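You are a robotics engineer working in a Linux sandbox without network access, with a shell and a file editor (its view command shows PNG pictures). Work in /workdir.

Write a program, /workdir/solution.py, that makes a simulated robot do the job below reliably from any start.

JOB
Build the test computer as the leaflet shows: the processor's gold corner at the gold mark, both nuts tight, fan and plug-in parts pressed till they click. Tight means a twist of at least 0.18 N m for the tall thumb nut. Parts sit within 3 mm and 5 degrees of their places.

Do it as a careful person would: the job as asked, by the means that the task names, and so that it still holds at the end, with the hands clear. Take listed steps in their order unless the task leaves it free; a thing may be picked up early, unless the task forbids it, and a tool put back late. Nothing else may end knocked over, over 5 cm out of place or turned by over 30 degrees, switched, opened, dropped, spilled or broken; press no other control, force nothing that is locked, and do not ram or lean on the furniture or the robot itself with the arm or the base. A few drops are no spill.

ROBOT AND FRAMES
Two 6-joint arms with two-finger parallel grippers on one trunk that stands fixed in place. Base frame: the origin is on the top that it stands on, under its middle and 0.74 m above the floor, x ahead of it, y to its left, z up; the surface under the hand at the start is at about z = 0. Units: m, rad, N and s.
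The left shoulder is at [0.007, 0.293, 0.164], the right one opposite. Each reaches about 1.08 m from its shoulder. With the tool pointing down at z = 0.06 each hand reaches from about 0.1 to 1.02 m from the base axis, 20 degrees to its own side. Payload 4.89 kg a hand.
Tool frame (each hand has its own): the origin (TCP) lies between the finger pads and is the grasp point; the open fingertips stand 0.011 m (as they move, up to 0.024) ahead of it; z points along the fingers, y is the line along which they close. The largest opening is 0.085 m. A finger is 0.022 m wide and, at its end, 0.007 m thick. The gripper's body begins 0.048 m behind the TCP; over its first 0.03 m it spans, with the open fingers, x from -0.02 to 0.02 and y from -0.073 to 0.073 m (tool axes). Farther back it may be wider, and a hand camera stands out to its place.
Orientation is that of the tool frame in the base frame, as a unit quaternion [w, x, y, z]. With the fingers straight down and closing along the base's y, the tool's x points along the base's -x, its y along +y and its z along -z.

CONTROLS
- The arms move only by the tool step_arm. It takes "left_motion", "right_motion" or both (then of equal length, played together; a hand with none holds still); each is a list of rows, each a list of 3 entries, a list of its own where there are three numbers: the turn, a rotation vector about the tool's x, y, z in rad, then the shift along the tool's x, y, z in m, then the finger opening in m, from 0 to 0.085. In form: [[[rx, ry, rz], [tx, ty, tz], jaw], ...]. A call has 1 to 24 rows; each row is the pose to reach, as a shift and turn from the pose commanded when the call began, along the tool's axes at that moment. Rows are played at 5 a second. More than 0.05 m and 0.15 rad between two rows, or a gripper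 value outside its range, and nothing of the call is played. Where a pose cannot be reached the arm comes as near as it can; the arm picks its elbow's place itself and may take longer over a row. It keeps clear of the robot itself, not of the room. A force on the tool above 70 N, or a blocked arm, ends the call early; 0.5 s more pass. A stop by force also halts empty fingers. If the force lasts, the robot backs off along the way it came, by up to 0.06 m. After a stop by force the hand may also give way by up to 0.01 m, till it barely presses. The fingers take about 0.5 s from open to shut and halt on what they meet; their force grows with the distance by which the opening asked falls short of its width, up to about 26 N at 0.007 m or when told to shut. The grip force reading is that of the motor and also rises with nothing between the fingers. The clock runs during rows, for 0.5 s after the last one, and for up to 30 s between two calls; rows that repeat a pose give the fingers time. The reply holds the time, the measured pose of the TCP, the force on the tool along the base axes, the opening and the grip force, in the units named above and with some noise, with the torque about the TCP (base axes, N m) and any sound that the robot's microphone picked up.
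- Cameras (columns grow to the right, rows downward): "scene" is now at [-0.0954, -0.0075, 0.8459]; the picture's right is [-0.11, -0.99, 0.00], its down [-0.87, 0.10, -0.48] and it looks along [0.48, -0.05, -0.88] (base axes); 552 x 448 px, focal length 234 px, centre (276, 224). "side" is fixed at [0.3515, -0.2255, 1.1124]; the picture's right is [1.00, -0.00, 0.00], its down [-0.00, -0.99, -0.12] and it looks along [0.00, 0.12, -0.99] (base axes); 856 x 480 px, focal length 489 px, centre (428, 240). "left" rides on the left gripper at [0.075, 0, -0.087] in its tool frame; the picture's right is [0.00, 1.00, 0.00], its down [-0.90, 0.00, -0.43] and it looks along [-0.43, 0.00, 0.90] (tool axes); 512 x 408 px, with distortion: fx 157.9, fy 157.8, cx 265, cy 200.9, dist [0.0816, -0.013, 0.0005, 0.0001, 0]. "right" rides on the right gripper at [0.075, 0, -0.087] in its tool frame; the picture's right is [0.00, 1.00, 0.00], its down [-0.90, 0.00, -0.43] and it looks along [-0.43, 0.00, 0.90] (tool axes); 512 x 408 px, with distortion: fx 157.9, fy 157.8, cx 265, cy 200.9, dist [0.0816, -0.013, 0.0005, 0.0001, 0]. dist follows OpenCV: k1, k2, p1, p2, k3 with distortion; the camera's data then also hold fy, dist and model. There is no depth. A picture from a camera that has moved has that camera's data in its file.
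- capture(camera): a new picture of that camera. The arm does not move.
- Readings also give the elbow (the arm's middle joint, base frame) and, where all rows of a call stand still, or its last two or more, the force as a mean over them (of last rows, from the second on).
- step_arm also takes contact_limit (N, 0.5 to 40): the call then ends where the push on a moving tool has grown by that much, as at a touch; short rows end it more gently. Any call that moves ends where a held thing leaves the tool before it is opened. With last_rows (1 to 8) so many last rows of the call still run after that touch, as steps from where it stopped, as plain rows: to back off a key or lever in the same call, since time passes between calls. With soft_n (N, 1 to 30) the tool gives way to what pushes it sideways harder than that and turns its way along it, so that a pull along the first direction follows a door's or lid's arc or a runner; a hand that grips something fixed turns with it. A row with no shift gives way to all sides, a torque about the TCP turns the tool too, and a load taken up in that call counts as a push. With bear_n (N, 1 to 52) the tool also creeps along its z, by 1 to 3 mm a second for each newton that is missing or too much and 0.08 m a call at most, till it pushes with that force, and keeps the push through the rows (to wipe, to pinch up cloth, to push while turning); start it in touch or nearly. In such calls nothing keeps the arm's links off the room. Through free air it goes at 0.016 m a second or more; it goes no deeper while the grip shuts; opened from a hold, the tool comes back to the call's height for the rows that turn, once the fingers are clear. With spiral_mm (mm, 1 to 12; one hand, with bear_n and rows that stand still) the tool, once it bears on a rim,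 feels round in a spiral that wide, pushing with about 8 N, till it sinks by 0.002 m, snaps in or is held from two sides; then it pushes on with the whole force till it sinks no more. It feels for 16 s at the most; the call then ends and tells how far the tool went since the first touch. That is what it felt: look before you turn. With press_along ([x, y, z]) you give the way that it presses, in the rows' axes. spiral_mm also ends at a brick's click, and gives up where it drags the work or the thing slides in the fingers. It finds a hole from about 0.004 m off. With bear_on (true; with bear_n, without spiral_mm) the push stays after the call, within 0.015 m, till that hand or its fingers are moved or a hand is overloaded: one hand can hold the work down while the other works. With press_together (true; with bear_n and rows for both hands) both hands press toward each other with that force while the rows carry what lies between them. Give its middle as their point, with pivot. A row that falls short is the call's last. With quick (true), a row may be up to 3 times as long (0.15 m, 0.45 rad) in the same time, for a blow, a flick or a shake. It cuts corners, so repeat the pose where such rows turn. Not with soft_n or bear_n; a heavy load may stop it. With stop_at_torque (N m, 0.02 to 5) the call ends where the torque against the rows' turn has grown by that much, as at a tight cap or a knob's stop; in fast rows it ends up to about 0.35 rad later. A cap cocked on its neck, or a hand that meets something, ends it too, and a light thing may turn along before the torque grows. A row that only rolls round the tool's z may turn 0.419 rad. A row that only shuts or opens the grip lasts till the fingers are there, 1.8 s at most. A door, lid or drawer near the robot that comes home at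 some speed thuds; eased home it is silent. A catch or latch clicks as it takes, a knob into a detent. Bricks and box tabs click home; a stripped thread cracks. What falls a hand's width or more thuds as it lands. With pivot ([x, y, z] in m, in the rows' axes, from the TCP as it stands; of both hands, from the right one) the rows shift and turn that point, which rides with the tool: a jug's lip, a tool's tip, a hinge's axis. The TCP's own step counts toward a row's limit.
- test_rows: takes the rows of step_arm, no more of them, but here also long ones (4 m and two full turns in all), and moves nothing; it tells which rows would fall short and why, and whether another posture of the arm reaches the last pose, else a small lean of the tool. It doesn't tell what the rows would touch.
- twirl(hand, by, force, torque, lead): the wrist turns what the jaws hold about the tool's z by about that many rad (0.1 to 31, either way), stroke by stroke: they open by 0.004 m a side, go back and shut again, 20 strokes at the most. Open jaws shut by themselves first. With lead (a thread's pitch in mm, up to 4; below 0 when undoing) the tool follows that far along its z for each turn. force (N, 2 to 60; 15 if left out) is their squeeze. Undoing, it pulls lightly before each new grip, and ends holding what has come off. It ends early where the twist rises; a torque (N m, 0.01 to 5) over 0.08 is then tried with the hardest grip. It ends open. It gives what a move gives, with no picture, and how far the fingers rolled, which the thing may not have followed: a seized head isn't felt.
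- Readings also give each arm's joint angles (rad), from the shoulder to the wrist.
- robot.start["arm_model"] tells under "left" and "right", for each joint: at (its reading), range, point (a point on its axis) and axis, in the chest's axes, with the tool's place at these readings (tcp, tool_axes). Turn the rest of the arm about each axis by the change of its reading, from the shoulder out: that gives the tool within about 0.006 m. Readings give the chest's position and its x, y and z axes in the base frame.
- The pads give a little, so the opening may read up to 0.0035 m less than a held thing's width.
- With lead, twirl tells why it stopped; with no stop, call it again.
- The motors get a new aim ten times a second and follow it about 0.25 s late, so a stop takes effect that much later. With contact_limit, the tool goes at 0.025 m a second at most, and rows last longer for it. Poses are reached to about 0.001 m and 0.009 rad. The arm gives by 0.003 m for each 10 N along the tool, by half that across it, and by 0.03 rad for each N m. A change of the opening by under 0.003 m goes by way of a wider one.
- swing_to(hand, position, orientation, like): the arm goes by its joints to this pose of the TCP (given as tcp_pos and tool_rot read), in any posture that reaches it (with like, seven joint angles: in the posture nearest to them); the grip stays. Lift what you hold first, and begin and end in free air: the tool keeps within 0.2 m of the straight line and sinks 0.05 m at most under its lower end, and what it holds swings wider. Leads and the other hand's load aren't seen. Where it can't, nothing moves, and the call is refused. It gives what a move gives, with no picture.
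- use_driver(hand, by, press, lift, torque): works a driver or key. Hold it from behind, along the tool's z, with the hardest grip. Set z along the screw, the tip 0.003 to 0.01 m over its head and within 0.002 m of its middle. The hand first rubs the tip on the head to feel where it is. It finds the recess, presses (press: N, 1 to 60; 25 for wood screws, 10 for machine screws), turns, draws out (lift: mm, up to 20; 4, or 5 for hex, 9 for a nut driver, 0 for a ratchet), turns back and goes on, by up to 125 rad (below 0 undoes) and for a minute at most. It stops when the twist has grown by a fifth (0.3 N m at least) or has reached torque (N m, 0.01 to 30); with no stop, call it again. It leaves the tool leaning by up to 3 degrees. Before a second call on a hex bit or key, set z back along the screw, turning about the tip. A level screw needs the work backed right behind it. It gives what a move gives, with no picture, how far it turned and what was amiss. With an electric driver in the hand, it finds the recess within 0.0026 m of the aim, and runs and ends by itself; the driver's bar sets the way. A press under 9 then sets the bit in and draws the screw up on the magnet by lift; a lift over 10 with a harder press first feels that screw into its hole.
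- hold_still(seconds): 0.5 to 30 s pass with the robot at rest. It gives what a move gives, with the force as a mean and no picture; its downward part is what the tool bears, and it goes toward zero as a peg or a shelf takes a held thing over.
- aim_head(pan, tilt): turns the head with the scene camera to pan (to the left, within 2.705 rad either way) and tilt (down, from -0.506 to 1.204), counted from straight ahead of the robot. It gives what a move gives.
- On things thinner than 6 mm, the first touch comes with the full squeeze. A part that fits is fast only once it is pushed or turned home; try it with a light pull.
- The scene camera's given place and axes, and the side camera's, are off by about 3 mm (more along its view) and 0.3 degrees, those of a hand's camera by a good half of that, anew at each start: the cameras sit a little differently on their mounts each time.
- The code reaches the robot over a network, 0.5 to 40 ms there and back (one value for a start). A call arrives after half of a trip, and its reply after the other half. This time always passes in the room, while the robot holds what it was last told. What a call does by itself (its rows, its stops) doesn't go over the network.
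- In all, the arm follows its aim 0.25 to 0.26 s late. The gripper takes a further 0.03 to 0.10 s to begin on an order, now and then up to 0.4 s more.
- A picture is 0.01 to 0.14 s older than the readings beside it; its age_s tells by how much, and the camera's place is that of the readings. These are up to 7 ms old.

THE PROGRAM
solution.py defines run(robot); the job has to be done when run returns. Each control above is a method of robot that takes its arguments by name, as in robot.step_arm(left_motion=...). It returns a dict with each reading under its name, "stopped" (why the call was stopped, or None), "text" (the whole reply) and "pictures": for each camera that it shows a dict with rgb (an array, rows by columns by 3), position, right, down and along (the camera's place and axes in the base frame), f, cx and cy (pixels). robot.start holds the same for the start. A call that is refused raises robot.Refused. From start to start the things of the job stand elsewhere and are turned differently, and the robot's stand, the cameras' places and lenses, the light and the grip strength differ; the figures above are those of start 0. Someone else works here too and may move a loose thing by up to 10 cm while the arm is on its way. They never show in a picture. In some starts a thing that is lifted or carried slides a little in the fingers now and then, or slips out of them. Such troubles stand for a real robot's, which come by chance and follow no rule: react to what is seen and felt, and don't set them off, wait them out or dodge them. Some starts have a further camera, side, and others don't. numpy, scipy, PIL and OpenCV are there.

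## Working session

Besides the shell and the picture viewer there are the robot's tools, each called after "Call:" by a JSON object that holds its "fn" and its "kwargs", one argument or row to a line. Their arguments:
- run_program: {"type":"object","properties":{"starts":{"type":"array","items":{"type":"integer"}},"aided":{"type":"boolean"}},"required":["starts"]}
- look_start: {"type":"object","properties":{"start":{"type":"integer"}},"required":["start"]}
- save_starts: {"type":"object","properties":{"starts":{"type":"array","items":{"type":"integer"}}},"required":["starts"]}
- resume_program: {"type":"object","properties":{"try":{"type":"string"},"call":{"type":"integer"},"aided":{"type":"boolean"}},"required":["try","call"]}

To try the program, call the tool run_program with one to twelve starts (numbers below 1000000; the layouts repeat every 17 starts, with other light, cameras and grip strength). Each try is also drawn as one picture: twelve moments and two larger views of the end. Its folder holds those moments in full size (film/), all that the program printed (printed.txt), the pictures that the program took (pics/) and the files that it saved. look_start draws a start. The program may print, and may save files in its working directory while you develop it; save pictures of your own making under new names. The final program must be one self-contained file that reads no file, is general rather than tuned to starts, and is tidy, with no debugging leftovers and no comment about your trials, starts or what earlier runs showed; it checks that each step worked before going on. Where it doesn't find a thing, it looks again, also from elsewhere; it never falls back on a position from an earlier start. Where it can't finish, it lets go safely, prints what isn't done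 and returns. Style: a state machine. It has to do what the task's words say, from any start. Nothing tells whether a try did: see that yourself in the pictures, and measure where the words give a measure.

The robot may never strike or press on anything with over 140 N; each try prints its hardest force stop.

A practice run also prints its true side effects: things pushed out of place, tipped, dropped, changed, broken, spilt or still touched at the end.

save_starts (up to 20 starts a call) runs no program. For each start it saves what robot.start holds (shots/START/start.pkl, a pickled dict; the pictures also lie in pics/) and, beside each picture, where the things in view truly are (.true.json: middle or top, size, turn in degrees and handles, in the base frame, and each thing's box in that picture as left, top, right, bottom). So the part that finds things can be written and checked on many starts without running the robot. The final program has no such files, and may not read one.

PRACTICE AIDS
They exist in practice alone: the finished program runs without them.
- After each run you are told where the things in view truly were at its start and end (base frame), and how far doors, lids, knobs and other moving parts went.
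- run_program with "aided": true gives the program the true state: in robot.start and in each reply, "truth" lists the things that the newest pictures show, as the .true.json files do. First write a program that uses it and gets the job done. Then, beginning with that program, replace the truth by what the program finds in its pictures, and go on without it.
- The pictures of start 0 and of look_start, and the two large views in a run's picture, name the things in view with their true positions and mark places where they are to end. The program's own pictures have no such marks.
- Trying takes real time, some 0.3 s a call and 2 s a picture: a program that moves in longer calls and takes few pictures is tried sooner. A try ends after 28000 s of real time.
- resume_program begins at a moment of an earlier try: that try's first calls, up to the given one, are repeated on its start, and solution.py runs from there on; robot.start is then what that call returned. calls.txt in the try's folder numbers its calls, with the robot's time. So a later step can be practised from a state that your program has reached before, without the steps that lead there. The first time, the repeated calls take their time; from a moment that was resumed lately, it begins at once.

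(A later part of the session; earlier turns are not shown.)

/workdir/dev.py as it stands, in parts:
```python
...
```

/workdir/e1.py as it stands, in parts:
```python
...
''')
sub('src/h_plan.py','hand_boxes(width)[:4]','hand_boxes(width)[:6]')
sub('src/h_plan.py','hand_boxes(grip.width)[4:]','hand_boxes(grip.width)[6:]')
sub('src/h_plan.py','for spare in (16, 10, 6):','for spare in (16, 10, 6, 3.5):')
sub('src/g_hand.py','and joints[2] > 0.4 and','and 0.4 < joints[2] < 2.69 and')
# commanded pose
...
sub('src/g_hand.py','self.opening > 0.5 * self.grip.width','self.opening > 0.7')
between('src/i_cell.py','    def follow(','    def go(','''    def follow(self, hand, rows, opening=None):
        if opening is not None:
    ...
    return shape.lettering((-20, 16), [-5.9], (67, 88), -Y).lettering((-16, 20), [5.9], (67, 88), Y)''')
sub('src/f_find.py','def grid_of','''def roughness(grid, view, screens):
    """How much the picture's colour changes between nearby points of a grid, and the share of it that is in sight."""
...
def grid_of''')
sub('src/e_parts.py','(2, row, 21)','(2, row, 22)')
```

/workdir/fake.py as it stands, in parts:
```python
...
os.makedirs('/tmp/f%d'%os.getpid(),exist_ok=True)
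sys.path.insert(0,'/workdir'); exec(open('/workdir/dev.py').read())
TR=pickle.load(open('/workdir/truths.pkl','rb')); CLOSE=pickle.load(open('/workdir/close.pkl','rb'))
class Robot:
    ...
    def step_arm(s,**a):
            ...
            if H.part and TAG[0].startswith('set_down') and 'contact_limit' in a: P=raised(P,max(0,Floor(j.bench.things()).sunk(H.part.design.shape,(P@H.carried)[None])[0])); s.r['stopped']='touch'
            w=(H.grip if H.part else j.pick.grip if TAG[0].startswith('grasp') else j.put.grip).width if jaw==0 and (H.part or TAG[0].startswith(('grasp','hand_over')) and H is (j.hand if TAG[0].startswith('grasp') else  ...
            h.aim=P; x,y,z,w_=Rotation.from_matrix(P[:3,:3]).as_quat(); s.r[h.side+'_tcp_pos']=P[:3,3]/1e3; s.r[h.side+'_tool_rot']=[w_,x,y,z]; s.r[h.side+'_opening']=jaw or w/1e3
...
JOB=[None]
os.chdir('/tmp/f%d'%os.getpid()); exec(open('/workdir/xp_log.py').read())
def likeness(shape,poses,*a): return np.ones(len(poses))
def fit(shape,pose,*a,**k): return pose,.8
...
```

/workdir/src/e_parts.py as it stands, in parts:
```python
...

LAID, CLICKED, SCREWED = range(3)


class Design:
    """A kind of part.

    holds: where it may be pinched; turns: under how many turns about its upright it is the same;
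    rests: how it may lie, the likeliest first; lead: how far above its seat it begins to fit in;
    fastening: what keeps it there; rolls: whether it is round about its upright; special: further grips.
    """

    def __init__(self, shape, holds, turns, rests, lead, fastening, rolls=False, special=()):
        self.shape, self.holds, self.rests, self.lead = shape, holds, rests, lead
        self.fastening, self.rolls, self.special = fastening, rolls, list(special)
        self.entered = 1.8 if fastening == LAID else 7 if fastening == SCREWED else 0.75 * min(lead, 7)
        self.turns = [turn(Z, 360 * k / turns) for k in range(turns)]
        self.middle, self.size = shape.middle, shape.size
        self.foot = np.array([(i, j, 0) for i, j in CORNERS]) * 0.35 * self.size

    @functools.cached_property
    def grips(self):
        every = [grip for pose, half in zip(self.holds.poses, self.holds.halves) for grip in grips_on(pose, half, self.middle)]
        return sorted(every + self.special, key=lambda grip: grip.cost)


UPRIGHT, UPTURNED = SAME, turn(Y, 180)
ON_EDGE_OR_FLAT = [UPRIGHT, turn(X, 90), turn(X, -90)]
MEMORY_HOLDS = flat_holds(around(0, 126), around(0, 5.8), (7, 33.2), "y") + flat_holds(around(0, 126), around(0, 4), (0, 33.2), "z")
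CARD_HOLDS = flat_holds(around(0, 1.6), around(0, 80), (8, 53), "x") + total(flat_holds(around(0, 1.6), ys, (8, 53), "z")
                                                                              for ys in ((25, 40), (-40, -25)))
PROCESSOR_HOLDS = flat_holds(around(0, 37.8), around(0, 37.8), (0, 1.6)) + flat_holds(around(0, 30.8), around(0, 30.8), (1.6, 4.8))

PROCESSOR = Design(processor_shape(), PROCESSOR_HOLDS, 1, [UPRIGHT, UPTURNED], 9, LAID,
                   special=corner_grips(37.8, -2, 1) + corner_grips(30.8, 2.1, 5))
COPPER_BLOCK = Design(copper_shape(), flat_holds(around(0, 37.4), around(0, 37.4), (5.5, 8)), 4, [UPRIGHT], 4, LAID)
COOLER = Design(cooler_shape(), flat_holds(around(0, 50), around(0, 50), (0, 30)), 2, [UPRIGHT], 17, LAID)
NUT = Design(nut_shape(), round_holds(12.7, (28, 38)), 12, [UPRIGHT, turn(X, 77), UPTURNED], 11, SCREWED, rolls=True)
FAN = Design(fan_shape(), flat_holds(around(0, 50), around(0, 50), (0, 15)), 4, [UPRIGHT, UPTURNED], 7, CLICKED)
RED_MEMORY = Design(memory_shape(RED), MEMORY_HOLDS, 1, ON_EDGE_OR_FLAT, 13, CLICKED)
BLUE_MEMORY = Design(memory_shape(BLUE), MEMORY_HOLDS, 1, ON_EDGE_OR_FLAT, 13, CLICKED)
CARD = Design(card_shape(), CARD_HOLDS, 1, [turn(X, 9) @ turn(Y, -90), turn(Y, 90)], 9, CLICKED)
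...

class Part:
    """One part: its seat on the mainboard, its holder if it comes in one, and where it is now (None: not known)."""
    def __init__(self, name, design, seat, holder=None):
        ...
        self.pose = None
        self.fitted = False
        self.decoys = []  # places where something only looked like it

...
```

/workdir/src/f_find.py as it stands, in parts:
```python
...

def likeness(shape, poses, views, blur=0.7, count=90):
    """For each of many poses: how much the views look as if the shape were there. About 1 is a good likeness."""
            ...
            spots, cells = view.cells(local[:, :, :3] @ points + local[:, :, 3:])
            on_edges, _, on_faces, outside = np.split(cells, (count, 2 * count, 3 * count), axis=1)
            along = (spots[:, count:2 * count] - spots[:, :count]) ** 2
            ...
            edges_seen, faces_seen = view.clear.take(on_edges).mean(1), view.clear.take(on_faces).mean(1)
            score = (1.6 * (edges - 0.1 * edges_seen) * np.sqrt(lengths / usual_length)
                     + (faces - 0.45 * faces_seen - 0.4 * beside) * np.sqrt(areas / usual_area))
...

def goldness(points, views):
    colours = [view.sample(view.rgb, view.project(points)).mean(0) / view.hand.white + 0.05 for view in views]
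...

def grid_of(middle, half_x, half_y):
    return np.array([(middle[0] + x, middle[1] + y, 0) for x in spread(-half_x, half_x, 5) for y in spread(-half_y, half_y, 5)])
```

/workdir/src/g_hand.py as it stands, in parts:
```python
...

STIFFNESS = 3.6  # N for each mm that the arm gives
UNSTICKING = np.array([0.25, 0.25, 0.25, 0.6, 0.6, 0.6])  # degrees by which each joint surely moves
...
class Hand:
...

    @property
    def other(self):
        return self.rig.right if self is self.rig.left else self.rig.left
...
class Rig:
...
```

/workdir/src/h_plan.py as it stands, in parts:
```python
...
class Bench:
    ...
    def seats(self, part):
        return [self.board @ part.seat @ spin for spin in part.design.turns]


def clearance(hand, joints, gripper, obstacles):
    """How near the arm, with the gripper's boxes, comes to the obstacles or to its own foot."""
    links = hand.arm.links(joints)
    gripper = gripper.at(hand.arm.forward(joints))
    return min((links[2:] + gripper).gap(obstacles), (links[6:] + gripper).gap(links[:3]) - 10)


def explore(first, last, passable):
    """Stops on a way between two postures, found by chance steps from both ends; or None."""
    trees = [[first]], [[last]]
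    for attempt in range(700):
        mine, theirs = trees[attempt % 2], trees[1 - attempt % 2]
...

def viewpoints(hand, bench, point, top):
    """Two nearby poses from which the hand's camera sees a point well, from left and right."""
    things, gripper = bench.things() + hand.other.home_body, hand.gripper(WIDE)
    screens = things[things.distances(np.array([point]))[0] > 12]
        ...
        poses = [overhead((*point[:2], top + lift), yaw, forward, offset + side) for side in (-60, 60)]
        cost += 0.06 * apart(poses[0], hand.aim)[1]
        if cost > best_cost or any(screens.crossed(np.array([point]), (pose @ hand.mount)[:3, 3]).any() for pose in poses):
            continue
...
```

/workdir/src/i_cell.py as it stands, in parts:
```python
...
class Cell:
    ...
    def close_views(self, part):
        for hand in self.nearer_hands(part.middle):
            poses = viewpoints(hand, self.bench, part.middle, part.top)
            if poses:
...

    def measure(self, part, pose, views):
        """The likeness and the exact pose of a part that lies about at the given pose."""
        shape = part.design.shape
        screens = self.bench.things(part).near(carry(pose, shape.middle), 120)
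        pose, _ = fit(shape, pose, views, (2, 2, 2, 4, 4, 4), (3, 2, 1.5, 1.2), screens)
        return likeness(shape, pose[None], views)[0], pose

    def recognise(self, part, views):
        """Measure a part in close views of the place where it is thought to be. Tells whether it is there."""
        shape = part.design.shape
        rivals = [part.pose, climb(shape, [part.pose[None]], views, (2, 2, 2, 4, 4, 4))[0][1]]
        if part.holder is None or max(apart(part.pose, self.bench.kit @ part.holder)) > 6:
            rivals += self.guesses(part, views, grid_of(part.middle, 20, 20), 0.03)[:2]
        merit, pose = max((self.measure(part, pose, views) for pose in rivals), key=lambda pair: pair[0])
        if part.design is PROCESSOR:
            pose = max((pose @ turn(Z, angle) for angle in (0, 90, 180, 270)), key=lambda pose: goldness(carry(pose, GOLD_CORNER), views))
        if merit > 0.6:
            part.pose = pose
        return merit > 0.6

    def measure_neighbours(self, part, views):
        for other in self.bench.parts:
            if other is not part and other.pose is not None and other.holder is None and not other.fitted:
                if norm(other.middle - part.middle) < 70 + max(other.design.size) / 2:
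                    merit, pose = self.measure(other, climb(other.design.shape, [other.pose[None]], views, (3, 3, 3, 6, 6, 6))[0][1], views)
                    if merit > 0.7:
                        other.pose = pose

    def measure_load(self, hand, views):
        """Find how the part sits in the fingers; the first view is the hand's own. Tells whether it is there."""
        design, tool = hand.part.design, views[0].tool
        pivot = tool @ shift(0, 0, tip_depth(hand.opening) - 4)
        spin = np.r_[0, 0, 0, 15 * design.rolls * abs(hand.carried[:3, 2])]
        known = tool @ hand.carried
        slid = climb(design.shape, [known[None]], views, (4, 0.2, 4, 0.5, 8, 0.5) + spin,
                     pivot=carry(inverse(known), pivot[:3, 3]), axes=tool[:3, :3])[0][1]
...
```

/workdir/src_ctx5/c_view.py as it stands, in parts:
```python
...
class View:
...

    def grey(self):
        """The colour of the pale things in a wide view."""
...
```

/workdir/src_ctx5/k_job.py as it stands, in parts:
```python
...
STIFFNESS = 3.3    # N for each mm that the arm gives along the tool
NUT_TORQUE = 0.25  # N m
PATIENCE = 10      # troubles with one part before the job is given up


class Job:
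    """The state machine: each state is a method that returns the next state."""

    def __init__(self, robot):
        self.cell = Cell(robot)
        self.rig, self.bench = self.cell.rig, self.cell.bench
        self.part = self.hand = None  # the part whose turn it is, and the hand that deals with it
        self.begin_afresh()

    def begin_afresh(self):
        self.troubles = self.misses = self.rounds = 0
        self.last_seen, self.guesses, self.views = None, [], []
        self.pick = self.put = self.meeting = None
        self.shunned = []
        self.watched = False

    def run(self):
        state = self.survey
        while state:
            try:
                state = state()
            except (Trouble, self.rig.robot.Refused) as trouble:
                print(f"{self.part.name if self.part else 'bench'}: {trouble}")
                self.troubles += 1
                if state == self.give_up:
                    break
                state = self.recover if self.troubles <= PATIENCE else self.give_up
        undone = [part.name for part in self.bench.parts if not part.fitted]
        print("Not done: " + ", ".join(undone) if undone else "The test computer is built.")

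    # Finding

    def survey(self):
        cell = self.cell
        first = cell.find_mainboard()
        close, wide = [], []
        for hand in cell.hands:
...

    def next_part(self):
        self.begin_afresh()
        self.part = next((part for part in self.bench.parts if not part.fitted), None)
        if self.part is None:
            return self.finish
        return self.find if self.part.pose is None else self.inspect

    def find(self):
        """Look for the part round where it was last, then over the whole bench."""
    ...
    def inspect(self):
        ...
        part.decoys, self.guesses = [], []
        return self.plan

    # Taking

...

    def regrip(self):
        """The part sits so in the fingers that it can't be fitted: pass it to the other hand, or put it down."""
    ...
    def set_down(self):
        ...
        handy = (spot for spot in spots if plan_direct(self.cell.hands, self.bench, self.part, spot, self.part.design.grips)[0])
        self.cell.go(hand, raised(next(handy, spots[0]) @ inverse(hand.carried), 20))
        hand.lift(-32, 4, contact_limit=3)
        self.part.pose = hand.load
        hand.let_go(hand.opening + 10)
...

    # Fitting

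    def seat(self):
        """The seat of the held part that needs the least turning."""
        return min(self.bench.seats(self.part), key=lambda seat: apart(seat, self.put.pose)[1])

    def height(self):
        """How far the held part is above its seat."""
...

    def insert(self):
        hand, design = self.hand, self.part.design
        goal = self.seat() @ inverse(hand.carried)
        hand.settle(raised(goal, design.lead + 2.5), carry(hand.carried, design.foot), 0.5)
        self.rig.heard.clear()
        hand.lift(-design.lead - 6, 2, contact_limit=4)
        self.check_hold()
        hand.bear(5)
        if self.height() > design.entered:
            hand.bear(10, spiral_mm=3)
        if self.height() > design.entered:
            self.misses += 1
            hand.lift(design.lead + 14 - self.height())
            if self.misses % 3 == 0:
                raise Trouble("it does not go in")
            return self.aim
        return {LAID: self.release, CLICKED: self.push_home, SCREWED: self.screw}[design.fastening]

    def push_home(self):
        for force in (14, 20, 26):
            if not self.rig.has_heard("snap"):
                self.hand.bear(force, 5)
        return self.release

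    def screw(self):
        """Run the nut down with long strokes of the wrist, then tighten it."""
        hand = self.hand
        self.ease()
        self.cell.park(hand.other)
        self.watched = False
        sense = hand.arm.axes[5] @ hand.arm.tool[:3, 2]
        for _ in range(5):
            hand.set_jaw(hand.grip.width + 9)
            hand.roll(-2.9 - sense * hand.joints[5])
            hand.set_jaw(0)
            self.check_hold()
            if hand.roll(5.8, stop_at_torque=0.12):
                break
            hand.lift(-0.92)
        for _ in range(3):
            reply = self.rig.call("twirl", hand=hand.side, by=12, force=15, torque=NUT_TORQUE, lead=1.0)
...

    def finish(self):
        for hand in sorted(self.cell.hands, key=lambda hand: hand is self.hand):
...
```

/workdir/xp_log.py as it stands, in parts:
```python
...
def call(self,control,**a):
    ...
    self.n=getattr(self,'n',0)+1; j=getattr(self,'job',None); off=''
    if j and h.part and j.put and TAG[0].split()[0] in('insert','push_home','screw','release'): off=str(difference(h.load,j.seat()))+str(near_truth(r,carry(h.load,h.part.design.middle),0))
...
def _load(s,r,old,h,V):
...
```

```bash
cd /workdir; cat > e2.py <<'E'
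from ed import *
# likeness with screens
sub('src/f_find.py','def likeness(shape, poses, views, blur=0.7, count=90):','def likeness(shape, poses, views, blur=0.7, count=90, screens=None):')
between('src/f_find.py','            on_edges, _, on_faces, outside','            score = (','''            shown = view.clear.take(cells)
            if screens is not None:
                spots_3d = (poses[some, :3, :3] @ points + poses[some, :3, 3:]).transpose(0, 2, 1)
                shown = shown * view.sees(spots_3d.reshape(-1, 3), screens).reshape(shown.shape)
            on_edges, on_faces, outside = (slice(0, count), slice(2 * count, 3 * count), slice(3 * count, None))
            along = (spots[:, count:2 * count] - spots[:, on_edges]) ** 2
            edges = (shown[:, on_edges] * (view.grain(blur).take(cells[:, on_edges]) * along.conj()).real / (abs(along) + 1e-6)).mean(1)
            faces, beside = ((shown[:, where] * view.colours.take(cells[:, where] * view.colours.shape[2] + colour)).mean(1, dtype=np.float32)
                             for where, colour in ((on_faces, colours), (outside, shape.colour)))
            edges_seen, faces_seen = shown[:, on_edges].mean(1), shown[:, on_faces].mean(1)
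''')
between('src/f_find.py','def goldness(','def grid_of','''def goldness(pose, views):
    """How yellow the processor's gold corner would be at this pose."""
    colours = [view.sample(view.rgb, view.project(carry(pose, GOLD_CORNER))).mean(0) / view.hand.white + 0.05 for view in views]
    return sum(np.log(red / blue) for red, _, blue in colours)


def legibility(shape, pose, views, screens):
    """Above 0 where the views show print at the places that this pose gives it, below 0 where those are plain."""
    score = 0.0
    for (grid, normal), view in itertools.product(shape.prints, views):
        grid = carry(pose, grid)
        facing = unit(view.eye - grid.mean((0, 1))) @ pose[:3, :3] @ normal
        seen = view.sees(grid.reshape(-1, 3), screens).reshape(grid.shape[:2])
        colours = np.where(seen[..., None], np.log(view.sample(view.rgb, view.project(grid)) + 15), np.nan)
        bends = np.concatenate([norm(one[:-4] - 2 * one[2:-2] + one[4:]).ravel() for one in (colours, colours.swapaxes(0, 1))])
        if facing > 0.15 and np.isfinite(bends).sum() > 10:
            score += facing * seen.mean() * np.clip(np.nanmean(bends) / 0.1 - 1.8, -1, 1)
    return score


def levelled(design, pose):
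    """The pose turned about its top till the part would rest on level ground."""
    up = pose[:3, :3] @ max((rest[2, :3] for rest in design.rests), key=lambda up: up @ pose[2, :3])
    top = carry(pose, design.middle) + up * (abs(up @ pose[:3, :3]) @ design.size) / 2
    return shift(*top) @ turn(unit(np.cross(up, Z)), np.degrees(np.arccos(min(1, up[2])))) @ shift(*-top) @ pose


''')
# designs
between('src/e_parts.py','LAID, CLICKED','class Part:','''LAID, CLICKED, SCREWED = range(3)


class Design:
    """A kind of part.

    holds: where it may be pinched; turns: under how many turns about its upright it is the same;
    rests: how it may lie, the likeliest first; fastening: what keeps it in its seat;
    lead: how far above its seat it may first touch; entered: below which height it is past the rim;
    leeway: how far its top may be beside its place; rolls: whether it is round about its upright;
    guises: turns about its middle that change only its print; special: further grips.
    """

    def __init__(self, shape, holds, turns, rests, fastening, lead, entered, leeway=3.5, rolls=False, guises=(), special=()):
        self.shape, self.holds, self.rests, self.fastening = shape, holds, rests, fastening
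        self.lead, self.entered, self.leeway, self.rolls, self.special = lead, entered, leeway, rolls, list(special)
        self.turns = [turn(Z, 360 * k / turns) for k in range(turns)]
        self.middle, self.size = shape.middle, shape.size
        self.guises = [shift(*self.middle) @ guise @ shift(*-self.middle) for guise in guises]
        self.foot = np.array([(i, j, 0) for i, j in CORNERS]) * 0.35 * self.size
        self.top = (self.middle + self.size / 2) * Z
        self.crown = self.top + self.foot * (not rolls)

    @functools.cached_property
    def grips(self):
        every = [grip for pose, half in zip(self.holds.poses, self.holds.halves) for grip in grips_on(pose, half, self.middle)]
        return sorted(every + self.special, key=lambda grip: grip.cost)

    def from_above(self, width, bite):
        """Upright grips on the middle of its top, turned four ways."""
        tool = shift(*self.top) @ DOWN @ shift(0, 0, bite - tip_depth(width))
        return [Grip(tool @ turn(Z, yaw), width, self.top - Z, 0) for yaw in (0, 90, 180, 270)]


UPRIGHT, UPTURNED = SAME, turn(Y, 180)
ON_EDGE_OR_FLAT = [UPRIGHT, turn(X, 90), turn(X, -90)]
MEMORY_HOLDS = flat_holds(around(0, 126), around(0, 5.8), (7, 33.4), "y") + flat_holds(around(0, 126), around(0, 4), (0, 33.4), "z")
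CARD_HOLDS = (flat_holds(around(0, 4.8), (-18.5, 6.5), (32, 53), "x") + flat_holds(around(0, 1.6), (-40, -19), (8, 53), "x")
              + total(flat_holds(around(0, 1.6), ys, (8, 53), "z") for ys in ((25, 40), (-40, -25))))
PROCESSOR_HOLDS = flat_holds(around(0, 37.8), around(0, 37.8), (0, 1.6)) + flat_holds(around(0, 30.8), around(0, 30.8), (1.6, 4.8))
NUT_HEAD = 25.4

PROCESSOR = Design(processor_shape(), PROCESSOR_HOLDS, 1, [UPRIGHT, UPTURNED], LAID, 9, 1.8,
                   guises=[turn(Z, 90), turn(Z, 180), turn(Z, 270)], special=corner_grips(37.8, -2, 1) + corner_grips(30.8, 2.1, 5))
COPPER_BLOCK = Design(copper_shape(), flat_holds(around(0, 37.4), around(0, 37.4), (5.5, 8)), 4, [UPRIGHT], LAID, 4, 0.9)
COOLER = Design(cooler_shape(), flat_holds(around(0, 50), around(0, 50), (0, 30)), 2, [UPRIGHT], LAID, 18, 1.8)
NUT = Design(nut_shape(), round_holds(NUT_HEAD / 2, (28, 38)), 12, [UPRIGHT, turn(X, 77), UPTURNED], SCREWED, 11, 7.5, rolls=True)
FAN = Design(fan_shape(), flat_holds(around(0, 50), around(0, 50), (0, 15)), 4, [UPRIGHT, UPTURNED], CLICKED, 7, 5.2)
RED_MEMORY, BLUE_MEMORY = (Design(memory_shape(colour), MEMORY_HOLDS, 1, ON_EDGE_OR_FLAT, CLICKED, 10, 11, 1.9, guises=[turn(Z, 180)])
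                           for colour in (RED, BLUE))
CARD = Design(card_shape(), CARD_HOLDS, 1, [turn(X, 9) @ turn(Y, -90), turn(Y, 90)], CLICKED, 9, 6.6, 3.0)
BUZZER = Design(buzzer_shape(), round_holds(8.3, (8, 22.4)), 2, [turn(Y, 90), UPTURNED], CLICKED, 8, 6.5, rolls=True)
BATTERY = Design(battery_shape(), flat_holds(around(0, 18), around(0, 85), (0, 21), "xz"), 2, [UPRIGHT, turn(Y, 90), turn(Y, -90)],
                 LAID, 9, 1.8, guises=[turn(Y, 90), turn(Y, -90), turn(Y, 180)])
DISK = Design(disk_shape(), flat_holds(around(0, 70), around(0, 12), (0, 100), "yx"), 1, ON_EDGE_OR_FLAT, CLICKED, 26, 15, 4.5,
              guises=[turn(X, 180)])


''')
sub('src/e_parts.py','''        self.fitted = False
''','''        self.fast = False  # it has clicked, or has been screwed tight
        self.fitted = False
        self.straightenings = 0
''')
sub('src/h_plan.py','''        return [self.board @ part.seat @ spin for spin in part.design.turns]
''','''        return [self.board @ part.seat @ spin for spin in part.design.turns]

    def seat_near(self, part, pose):
        return min(self.seats(part), key=lambda seat: apart(seat, pose)[1])

    def astray(self, part):
        """How far the top of a part is beside its place, and how far above or below it."""
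        way = carry(part.pose, part.design.crown) - carry(self.seat_near(part, part.pose), part.design.crown)
        return norm(way[:, :2]).max(), abs(way[:, 2]).max()

    def sits_right(self, part):
        beside, above = self.astray(part)
        return beside < part.design.leeway and above < 3
''')
sub('src/h_plan.py','''def viewpoints(hand, bench, point, top):
    """Two nearby poses from which the hand's camera sees a point well, from left and right."""
''','''def viewpoints(hand, bench, part):
    """Two nearby poses from which the hand's camera sees a part well, from its two long sides."""
    point, top = part.middle, part.top
''')
sub('src/h_plan.py','''        cost += 0.06 * apart(poses[0], hand.aim)[1]
''','''        cost += 0.06 * apart(poses[0], hand.aim)[1] + 0.25 * abs(poses[0][:3, 1] @ part.pose[:3, :3]) @ part.design.size
''')
sub('src/i_cell.py','viewpoints(hand, self.bench, part.middle, part.top)','viewpoints(hand, self.bench, part)')
between('src/i_cell.py','    def measure(self','    def measure_neighbours','''    def measure(self, part, pose, views):
        """The likeness and the exact pose of a part that lies about at the given pose."""
        design, shape = part.design, part.design.shape
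        screens = self.bench.things(part).near(carry(pose, shape.middle), 120)
        spin = 0.01 if design is NUT else 4
        pose, agreement = fit(shape, pose, views, (2, 2, 2, 4, 4, spin), (3, 2, 1.5, 1.2), screens, pose @ shift(*shape.middle))
        level = levelled(design, pose)
        if apart(level, pose)[1] < 13:
            level, level_agreement = fit(shape, level, views, (2, 2, 2, 0.01, 0.01, 2), (2, 1.5, 1.2), screens)
            if level_agreement > agreement - 0.04:
                pose = level
        return likeness(shape, pose[None], views, screens=screens)[0], pose

    def measure_near(self, part, pose, views, others=()):
        """Like measure, for a part that may be some millimetres from the pose, or at one of the other poses."""
        climbed = climb(part.design.shape, [pose[None]], views, (2, 2, 3, 5, 5, 4))[0][1]
        return max((self.measure(part, rival, views) for rival in (pose, climbed, *others)), key=lambda pair: pair[0])

    def recognise(self, part, views):
        """Measure a part in close views of the place where it is thought to be. Tells whether it is there."""
        design = part.design
        stowed = part.holder is not None and max(apart(part.pose, self.bench.kit @ part.holder)) < 6
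        merit, pose = self.measure_near(part, part.pose, views, () if stowed else self.guesses(part, views, grid_of(part.middle, 20, 20), 0.03)[:2])
        if merit < 0.6:
            return False
        guises = [pose] + [pose @ guise for guise in design.guises]
        if design is PROCESSOR:
            scores = [goldness(guise, views) for guise in guises]
        else:
            scores = [legibility(design.shape, guise, views, self.bench.things(part)) - 0.1 * (guise is not pose) for guise in guises]
        best = guises[np.argmax(scores)]
        part.pose = pose if best is pose else self.measure(part, best, views)[1]
        return True

''')
sub('src/g_hand.py','''    @property
    def load(self):''','''    def pinches(self, grip):
        """Whether the opening is what this grip should give."""
        return self.opening > 0.7 and abs(self.opening - grip.width) < 3.6

    @property
    def load(self):''')
E
python3 e2.py
python3 - <<'E'
s=open('/workdir/src/k_job.py').read()
head=s[:s.index('STIFFNESS =')]
new=head+'''NUT_TORQUE = 0.25  # N m
NUT_PITCH = 1.0
PATIENCE = 12      # troubles with one part before the job is given up
DITHER = [(0, 0), (0, 0), (0, 1.2), (0, -1.2), (1.2, 0), (-1.2, 0)]  # where to aim, try by try


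class Job:
    """The state machine: each state is a method that returns the next state."""

    def __init__(self, robot):
        self.cell = Cell(robot)
        self.rig, self.bench = self.cell.rig, self.cell.bench
        self.part = self.hand = None  # the part whose turn it is, and the hand that deals with it
        self.reviews = 0
        self.begin_afresh()

    def begin_afresh(self):
        self.troubles = self.misses = self.rounds = self.thumbings = 0
        self.last_seen, self.guesses, self.views = None, [], []
        self.pick = self.put = self.meeting = None
        self.shunned = []
        self.watched = self.leaning = False

    def run(self):
        state = self.survey
        while state:
            try:
                state = state()
            except (Trouble, self.rig.robot.Refused) as trouble:
                print(f"{self.part.name if self.part else 'bench'}: {trouble}")
                self.troubles += 1
                if state in (self.give_up, self.finish):
                    break
                state = self.recover if self.troubles <= PATIENCE else self.give_up
        undone = [part.name for part in self.bench.parts if not (part.fitted and self.bench.sits_right(part))]
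        print("Not done: " + ", ".join(undone) if undone else "The test computer is built.")

    # Finding

'''+s[s.index('    def survey(self)'):s.index('    def next_part(self)')]+'''    def next_part(self):
        self.begin_afresh()
        self.part = next((part for part in self.bench.parts if not part.fitted), None)
        if self.part is None:
            return self.review
        return self.find if self.part.pose is None else self.inspect

'''+s[s.index('    def find(self)'):s.index('    # Taking')].replace('return self.plan','return self.judge')+'''    def judge(self):
        """A part that is in its seat already needs only what is still missing."""
        part, fastening = self.part, self.part.design.fastening
        beside, above = self.bench.astray(part)
        self.leaning = fastening == CLICKED and part.fast and beside < 10 and above < 3.5
        if self.bench.sits_right(part) and (part.fast or fastening == LAID) or self.leaning and part.straightenings >= 2:
            part.fitted = True
            return self.next_part
        if fastening == SCREWED and beside < 4 and above < part.design.entered:
            return self.screw
        if fastening == CLICKED and not self.leaning and beside < 4 and above < 7 and self.thumbings < 2:
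            return self.thumb
        part.straightenings += self.leaning
        return self.plan

    # Taking

    def plan(self):
        part, hands = self.part, self.cell.hands
        grips = [grip for grip in part.design.grips
                 if all(max(apart(part.pose @ grip.pose, tool)) > 15 for tool in self.shunned)]
        direct, cost = plan_direct(hands, self.bench, part, part.pose, grips)
        self.pick, self.put, self.meeting = *(direct or (None, None)), None
        if cost > 18 and not self.leaning:
            picks = reaches(hands, part.design, grips, [part.pose], self.bench.things(part), 150)
            passed, passed_cost = plan_handover(picks, self.bench, part)
            if passed_cost + 3 < cost:
                self.pick, self.put, self.meeting = passed
            elif not direct and picks:
                self.pick = picks[0]
        if self.pick is None:
            self.shunned = []
            raise Trouble("there is no room to take it")
        self.hand = self.pick.hand
        return self.approach

    def approach(self):
        """Come near, and see whether the part is still there."""
        part, hand, cell, crown = self.part, self.hand, self.cell, self.part.design.crown
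        cell.park(hand.other)
        self.shunned.append(self.pick.tool)
        cell.go(hand, self.pick.tool @ shift(0, 0, -45), self.pick.opening)
        view = hand.look()
        _, pose = cell.measure(part, part.pose, self.views + [view])
        moved = norm(carry(pose, crown) - carry(part.pose, crown)).max() > 3
        if moved or likeness(part.design.shape, pose[None], [view], screens=self.bench.things(part))[0] < 0.35:
            self.shunned.pop()
            hand.advance(-30)
            raise Trouble("it is no longer as it was")
        part.pose = pose
        return self.grasp

    def grasp(self):
        part, hand, grip = self.part, self.hand, self.pick.grip
        self.reach_in(hand, part.pose @ grip.pose)
        hand.set_jaw(0)
        if not hand.pinches(grip):
            hand.let_go(self.pick.opening)
            raise Trouble("the fingers did not close on it as they should")
        pose, part.pose = part.pose, None
        hand.take(part, grip, pose)
        if self.leaning:
            return self.straighten
        if hand.lift(30, contact_limit=15) and hand.holding:
            hand.let_go(self.pick.opening)
            part.pose = pose
            raise Trouble("it does not come free")
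        part.fast = False
        self.check_hold()
        self.shunned.pop()
        if self.put is None:
            return self.set_down
        return self.carry_over if self.meeting is None else self.hand_over

    def reach_in(self, hand, goal):
        """Slide the open fingers round a part."""
        hand.settle(goal @ shift(0, 0, -26), fingertips(hand.opening), (0.65, 0.65, 1.0))
        if hand.advance(26, 8, wait=1, contact_limit=6) and apart(hand.tool, goal)[0] > 2.5:
            hand.advance(-45)
            raise Trouble("the fingers met something")

    def check_hold(self):
        if not self.hand.pinches(self.hand.grip):
            raise Trouble("it has slipped in the fingers, or out of them")

    def hand_over(self):
        giver, taker, grip, cell = self.hand, self.hand.other, self.put.grip, self.cell
        cell.go(giver, self.meeting @ inverse(giver.carried))
        self.check_hold()
        opening = min(WIDE, grip.width + 10)
        cell.go(taker, giver.load @ grip.pose @ shift(0, 0, -60), opening)
        if not cell.measure_load(giver, [giver.look(), taker.look()]):
            raise Trouble("it is not seen in the fingers")
        if hands_clear(self.part.design, giver.present_grip(), grip, opening) < 0.5:
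            raise Trouble("it has moved too far in the fingers to be passed on")
        self.reach_in(taker, giver.load @ grip.pose)
        taker.set_jaw(0)
        if not taker.pinches(grip):
            taker.let_go(opening)
            raise Trouble("the other hand did not get hold of it")
        taker.take(self.part, grip, giver.load)
        self.hand = taker
        giver.let_go(giver.opening + 8, 60)
        self.check_hold()
        return self.carry_over

'''+s[s.index('    def regrip(self)'):s.index('    # Fitting')].replace('''spots[0]) @ inverse(hand.carried), 20))
        hand.lift(-32, 4, contact_limit=3)
''','''spots[0]) @ inverse(hand.carried), 25))
        hand.lift(-40, 4, contact_limit=3)
''')+'''    # Fitting

    def seat(self):
        return self.bench.seat_near(self.part, self.put.pose)

'''+s[s.index('    def height(self)'):s.index('    def insert(self)')]+'''    def insert(self):
        """Lower the part till it bears, and feel for the way in if it has met the rim."""
        hand, design = self.hand, self.part.design
        goal = self.seat() @ shift(*DITHER[self.misses % len(DITHER)], 0) @ inverse(hand.carried)
        foot = carry(hand.carried, design.foot)
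        self.rig.heard.clear()
        for _ in range(3):
            hand.settle(raised(goal, design.lead + 2), foot, (0.45, 0.45, 1.5))
            hand.lift(-design.lead - 6, 2, contact_limit=4)
            self.check_hold()
            if self.height() < 3 or hand.offset(goal, foot)[:2].max() < 1:
                break
        hand.bear(5)
        if self.height() > design.entered:
            hand.bear(10, spiral_mm=3)
        if self.height() > design.entered:
            return self.withdraw
        return self.push_home if design.fastening == CLICKED else self.release

    def push_home(self):
        self.press(10, 16, 22)
        return self.release if self.part.fast or self.height() < 2.5 else self.withdraw

    def press(self, *forces):
        """Press ever harder till the part clicks."""
        for force in forces:
            self.hand.bear(force, 5)
            if self.rig.has_heard("snap"):
                self.part.fast = True
                break

    def withdraw(self):
        self.misses += 1
        self.hand.ease()
        self.hand.lift(self.part.design.lead + 14 - self.height())
        if self.misses % len(DITHER) == 0:
            raise Trouble("it does not go in")
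        return self.aim

    def straighten(self):
        """Bring the top of a part that leans in its slot back over its foot."""
        hand = self.hand
        goal = self.seat() @ inverse(hand.carried)
        for _ in range(4):
            lean = (inverse(hand.tool) @ goal)[1, 3]
            if abs(lean) > 0.4:
                hand.move(hand.aim @ shift(0, lean, 0), 1.5, wait=1)
        self.watched = False
        return self.release

    def release(self):
        hand, part = self.hand, self.part
        hand.ease()
        part.pose = raised(self.seat(), self.height() if part.design.fastening == SCREWED else 0)
        hand.let_go(hand.opening + self.put.opening - hand.grip.width)
        return self.screw if part.design.fastening == SCREWED else self.check

    def come_above(self, grips, pose):
        """Bring a hand above one of the grips on the part. Returns that Reach."""
        ways = reaches(self.cell.hands, self.part.design, grips, [pose], self.bench.things(self.part), 1)
        if not ways:
            raise Trouble("there is no room above it")
        way = min(ways, key=lambda way: way.cost + 2 * (way.hand is not self.hand))
        self.hand, self.watched = way.hand, False
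        self.cell.park(way.hand.other)
        self.cell.go(way.hand, raised(way.tool, 30), way.grip.width and way.grip.width + 9)
        return way

    def screw(self):
        """Run the nut down with long strokes of the wrist, then tighten it."""
        part = self.part
        seat = self.bench.seats(part)[0]
        height = part.pose[2, 3] - seat[2, 3]
        way = self.come_above(part.design.from_above(NUT_HEAD, 8), raised(seat, height))
        hand, sense = way.hand, way.hand.arm.axes[5] @ way.hand.arm.tool[:3, 2]
        self.reach_in(hand, way.tool)
        for _ in range(int(height / NUT_PITCH)):
            hand.roll(-2.9 - sense * hand.joints[5])
            hand.set_jaw(0)
            stopped = not hand.pinches(way.grip) or hand.roll(5.8, stop_at_torque=0.12)
            hand.set_jaw(NUT_HEAD + 9)
            if stopped:
                break
            hand.lift(-NUT_PITCH * 5.8 / (2 * np.pi))
        for _ in range(3):
            reply = self.rig.call("twirl", hand=hand.side, by=12, force=15, torque=NUT_TORQUE, lead=NUT_PITCH)
            hand.aim = hand.tool
            if reply["stopped"]:
                break
        part.pose, part.fast = seat, "torque asked for" in str(reply["stopped"])
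        hand.let_go(NUT_HEAD + 9)
        return self.check

    def thumb(self):
        """Press the part home with the tips of the shut fingers."""
        part = self.part
        self.thumbings += 1
        seat = self.bench.seat_near(part, part.pose)
        hand = self.come_above(part.design.from_above(0, -1), raised(seat, part.pose[2, 3] - seat[2, 3])).hand
        self.rig.heard.clear()
        hand.lift(-22)
        hand.lift(-18, 2, contact_limit=4)
        self.press(15, 25, 35)
        hand.lift(55)
        hand.set_jaw(WIDE)
        part.pose = seat
        return self.check

    def check(self):
        """See whether the part sits at its place."""
        part = self.part
        views = self.look_with_both()
        self.cell.measure_board(views)
        merit, pose = self.cell.measure_near(part, self.bench.seat_near(part, part.pose), views)
        if merit < 0.35:
            raise Trouble("it is not seen at its place")
        part.pose = pose
        if not self.bench.sits_right(part):
            raise Trouble("it does not sit right")
        if not part.fast and part.design.fastening != LAID:
            raise Trouble("it is not fast")
        part.fitted = True
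        part.pose = self.bench.seat_near(part, pose)
        return self.next_part

    def review(self):
        """See that the plug-in parts have not been pushed askew since they were fitted."""
        self.reviews += 1
        views = []
        for part in self.bench.parts:
            if part.design.fastening == CLICKED and part.design is not FAN and self.reviews <= 3:
                if not (views and all(view.sees_well(part.middle + part.design.size * Z / 2) for view in views)):
                    views = self.cell.close_views(part)
                    self.cell.measure_board(views)
                merit, pose = self.cell.measure_near(part, part.pose, views) if views else (0, None)
                if merit > 0.5:
                    part.pose = pose
                    part.fitted = self.bench.sits_right(part) or part.straightenings >= 2
        return self.finish if all(part.fitted for part in self.bench.parts) else self.next_part

    # Ending, well or badly

    def recover(self):
        """Get back to a known state after a step that has not worked."""
        part = self.part
        if part is None:
            return self.survey if not self.reviews else self.review
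        for hand in self.cell.hands:
            if hand.part:
                hand.set_jaw(0)
                if hand.holding:
                    self.hand = hand
                    return self.regrip if hand.pinches(hand.grip) else self.set_down
                self.last_seen, hand.part = hand.load[:3, 3], None
                hand.lift(max(0, 120 - hand.aim[2, 3]))
        return self.find if part.pose is None else self.inspect

    def give_up(self):
        for self.hand in self.cell.hands:
            if self.hand.holding:
                try:
                    self.set_down()
                except Trouble:
                    self.hand.lift(-self.hand.aim[2, 3], contact_limit=3)
                    self.hand.let_go(self.hand.opening + 10)
        return self.finish

'''+s[s.index('    def finish(self)'):]
open('/workdir/src/k_job.py','w').write(new)
E
python3 - <<'E'
import sys; sys.path.insert(0,'/workdir')
from ed import *
sub('src/c_view.py','''    def grey(self):''','''    def sees_well(self, point):
        return norm(point - self.eye) < 200 and unit(self.eye - point)[2] > 0.7 and self.sees(point[None])[0]

    def grey(self):''')
sub('xp_log.py',"'check_hold','seat'","'check_hold','press','seat'")
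sub('xp_log.py',"TAG[0].split()[0] in('insert','push_home','screw','release'): off","TAG[0].split()[0] in('insert','push_home','straighten','release'): off")
sub('xp_log.py',"'release','thumb','hand_over')","'release','thumb','hand_over','straighten')")
sub('xp_log.py',"wrap(Job,'plan'","wrap(Job,'judge',lambda s,r,_: s.bench.astray(s.part)[0]<15 and say('    astray %.1f %.1f'%s.bench.astray(s.part)))\nwrap(Job,'plan'")
sub('xp_log.py',"wrap(Cell,'measure',lambda s,r,_,p,T,V: say(","wrap(Cell,'measure',lambda s,r,_,p,T,V: say(")
sub('fake.py',"def likeness(shape,poses,*a)","def legibility(*a): return 0\ndef goldness(*a): return 0\ndef likeness(shape,poses,*a,**k)")
sub('fake.py',"else j.put.grip).width if jaw==0 and (H.part or","else Grip(0,25.4,0,0) if TAG[0].startswith('screw') else j.put.grip).width if jaw==0 and (H.part or TAG[0].startswith('screw') or")
sub('fake.py',"if z<0:","z-=5.5*(H.part.design is NUT)\n                if z<0:")
E
export OMP_NUM_THREADS=1 OPENBLAS_NUM_THREADS=1; (python3 fake.py 0 2 5 > /tmp/fa.txt 2>&1 &); python3 fake.py 6 7 10 2>&1 | tail -30; sleep 5; tail -30 /tmp/fa.txt
```

```text
Still running in the background as job /tmp/bash_jobs.1000/94521c9034de (pid 4975).
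```

```bash
cd /workdir; cat /tmp/bash_jobs.1000/94521c9034de/{rc,stdout,stderr} | tail -30; cat /tmp/fa.txt | tail; ps aux | grep fake.py | head; for n in 0 2 5 6 7 10; do echo == $n; grep -c . /tmp/fake$n.txt; grep '!!' /tmp/fake$n.txt | sort | uniq -c | head -5; tail -2 /tmp/fake$n.txt | cut -c1-200; done
```

```text
The test computer is built.
0 sim 642 pics 126 cpu 55
The test computer is built.
2 sim 750 pics 129 cpu 96
The test computer is built.
5 sim 683 pics 127 cpu 73
agent     5120  0.0  0.0   4320  2652 ?        S    22:58   0:00 grep fake.py
== 0
493
      1 !! 0 sim 642 pics 126 cpu 55
      1 !! The test computer is built.
!! The test computer is built.
!! 0 sim 642 pics 126 cpu 55
== 2
536
      1 !! 2 sim 750 pics 129 cpu 96
      1 !! The test computer is built.
!! The test computer is built.
!! 2 sim 750 pics 129 cpu 96
== 5
510
      1 !! 5 sim 683 pics 127 cpu 73
      1 !! The test computer is built.
!! The test computer is built.
!! 5 sim 683 pics 127 cpu 73
== 6
1451
    measure buzzer 1.00 [0.  0.  0.  1.6 2.  0. ] ['1.00', '1.00'] tilt 180 
judge buzzer #1729 t1956 real1137
== 7
441
      1 !! 7 sim 601 pics 119 cpu 47
      1 !! The test computer is built.
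!! The test computer is built.
!! 7 sim 601 pics 119 cpu 47
== 10
433
      1 !! 10 sim 597 pics 118 cpu 35
      1 !! The test computer is built.
!! The test computer is built.
!! 10 sim 597 pics 118 cpu 35cat: /tmp/bash_jobs.1000/94521c9034de/rc: No such file or directory
```

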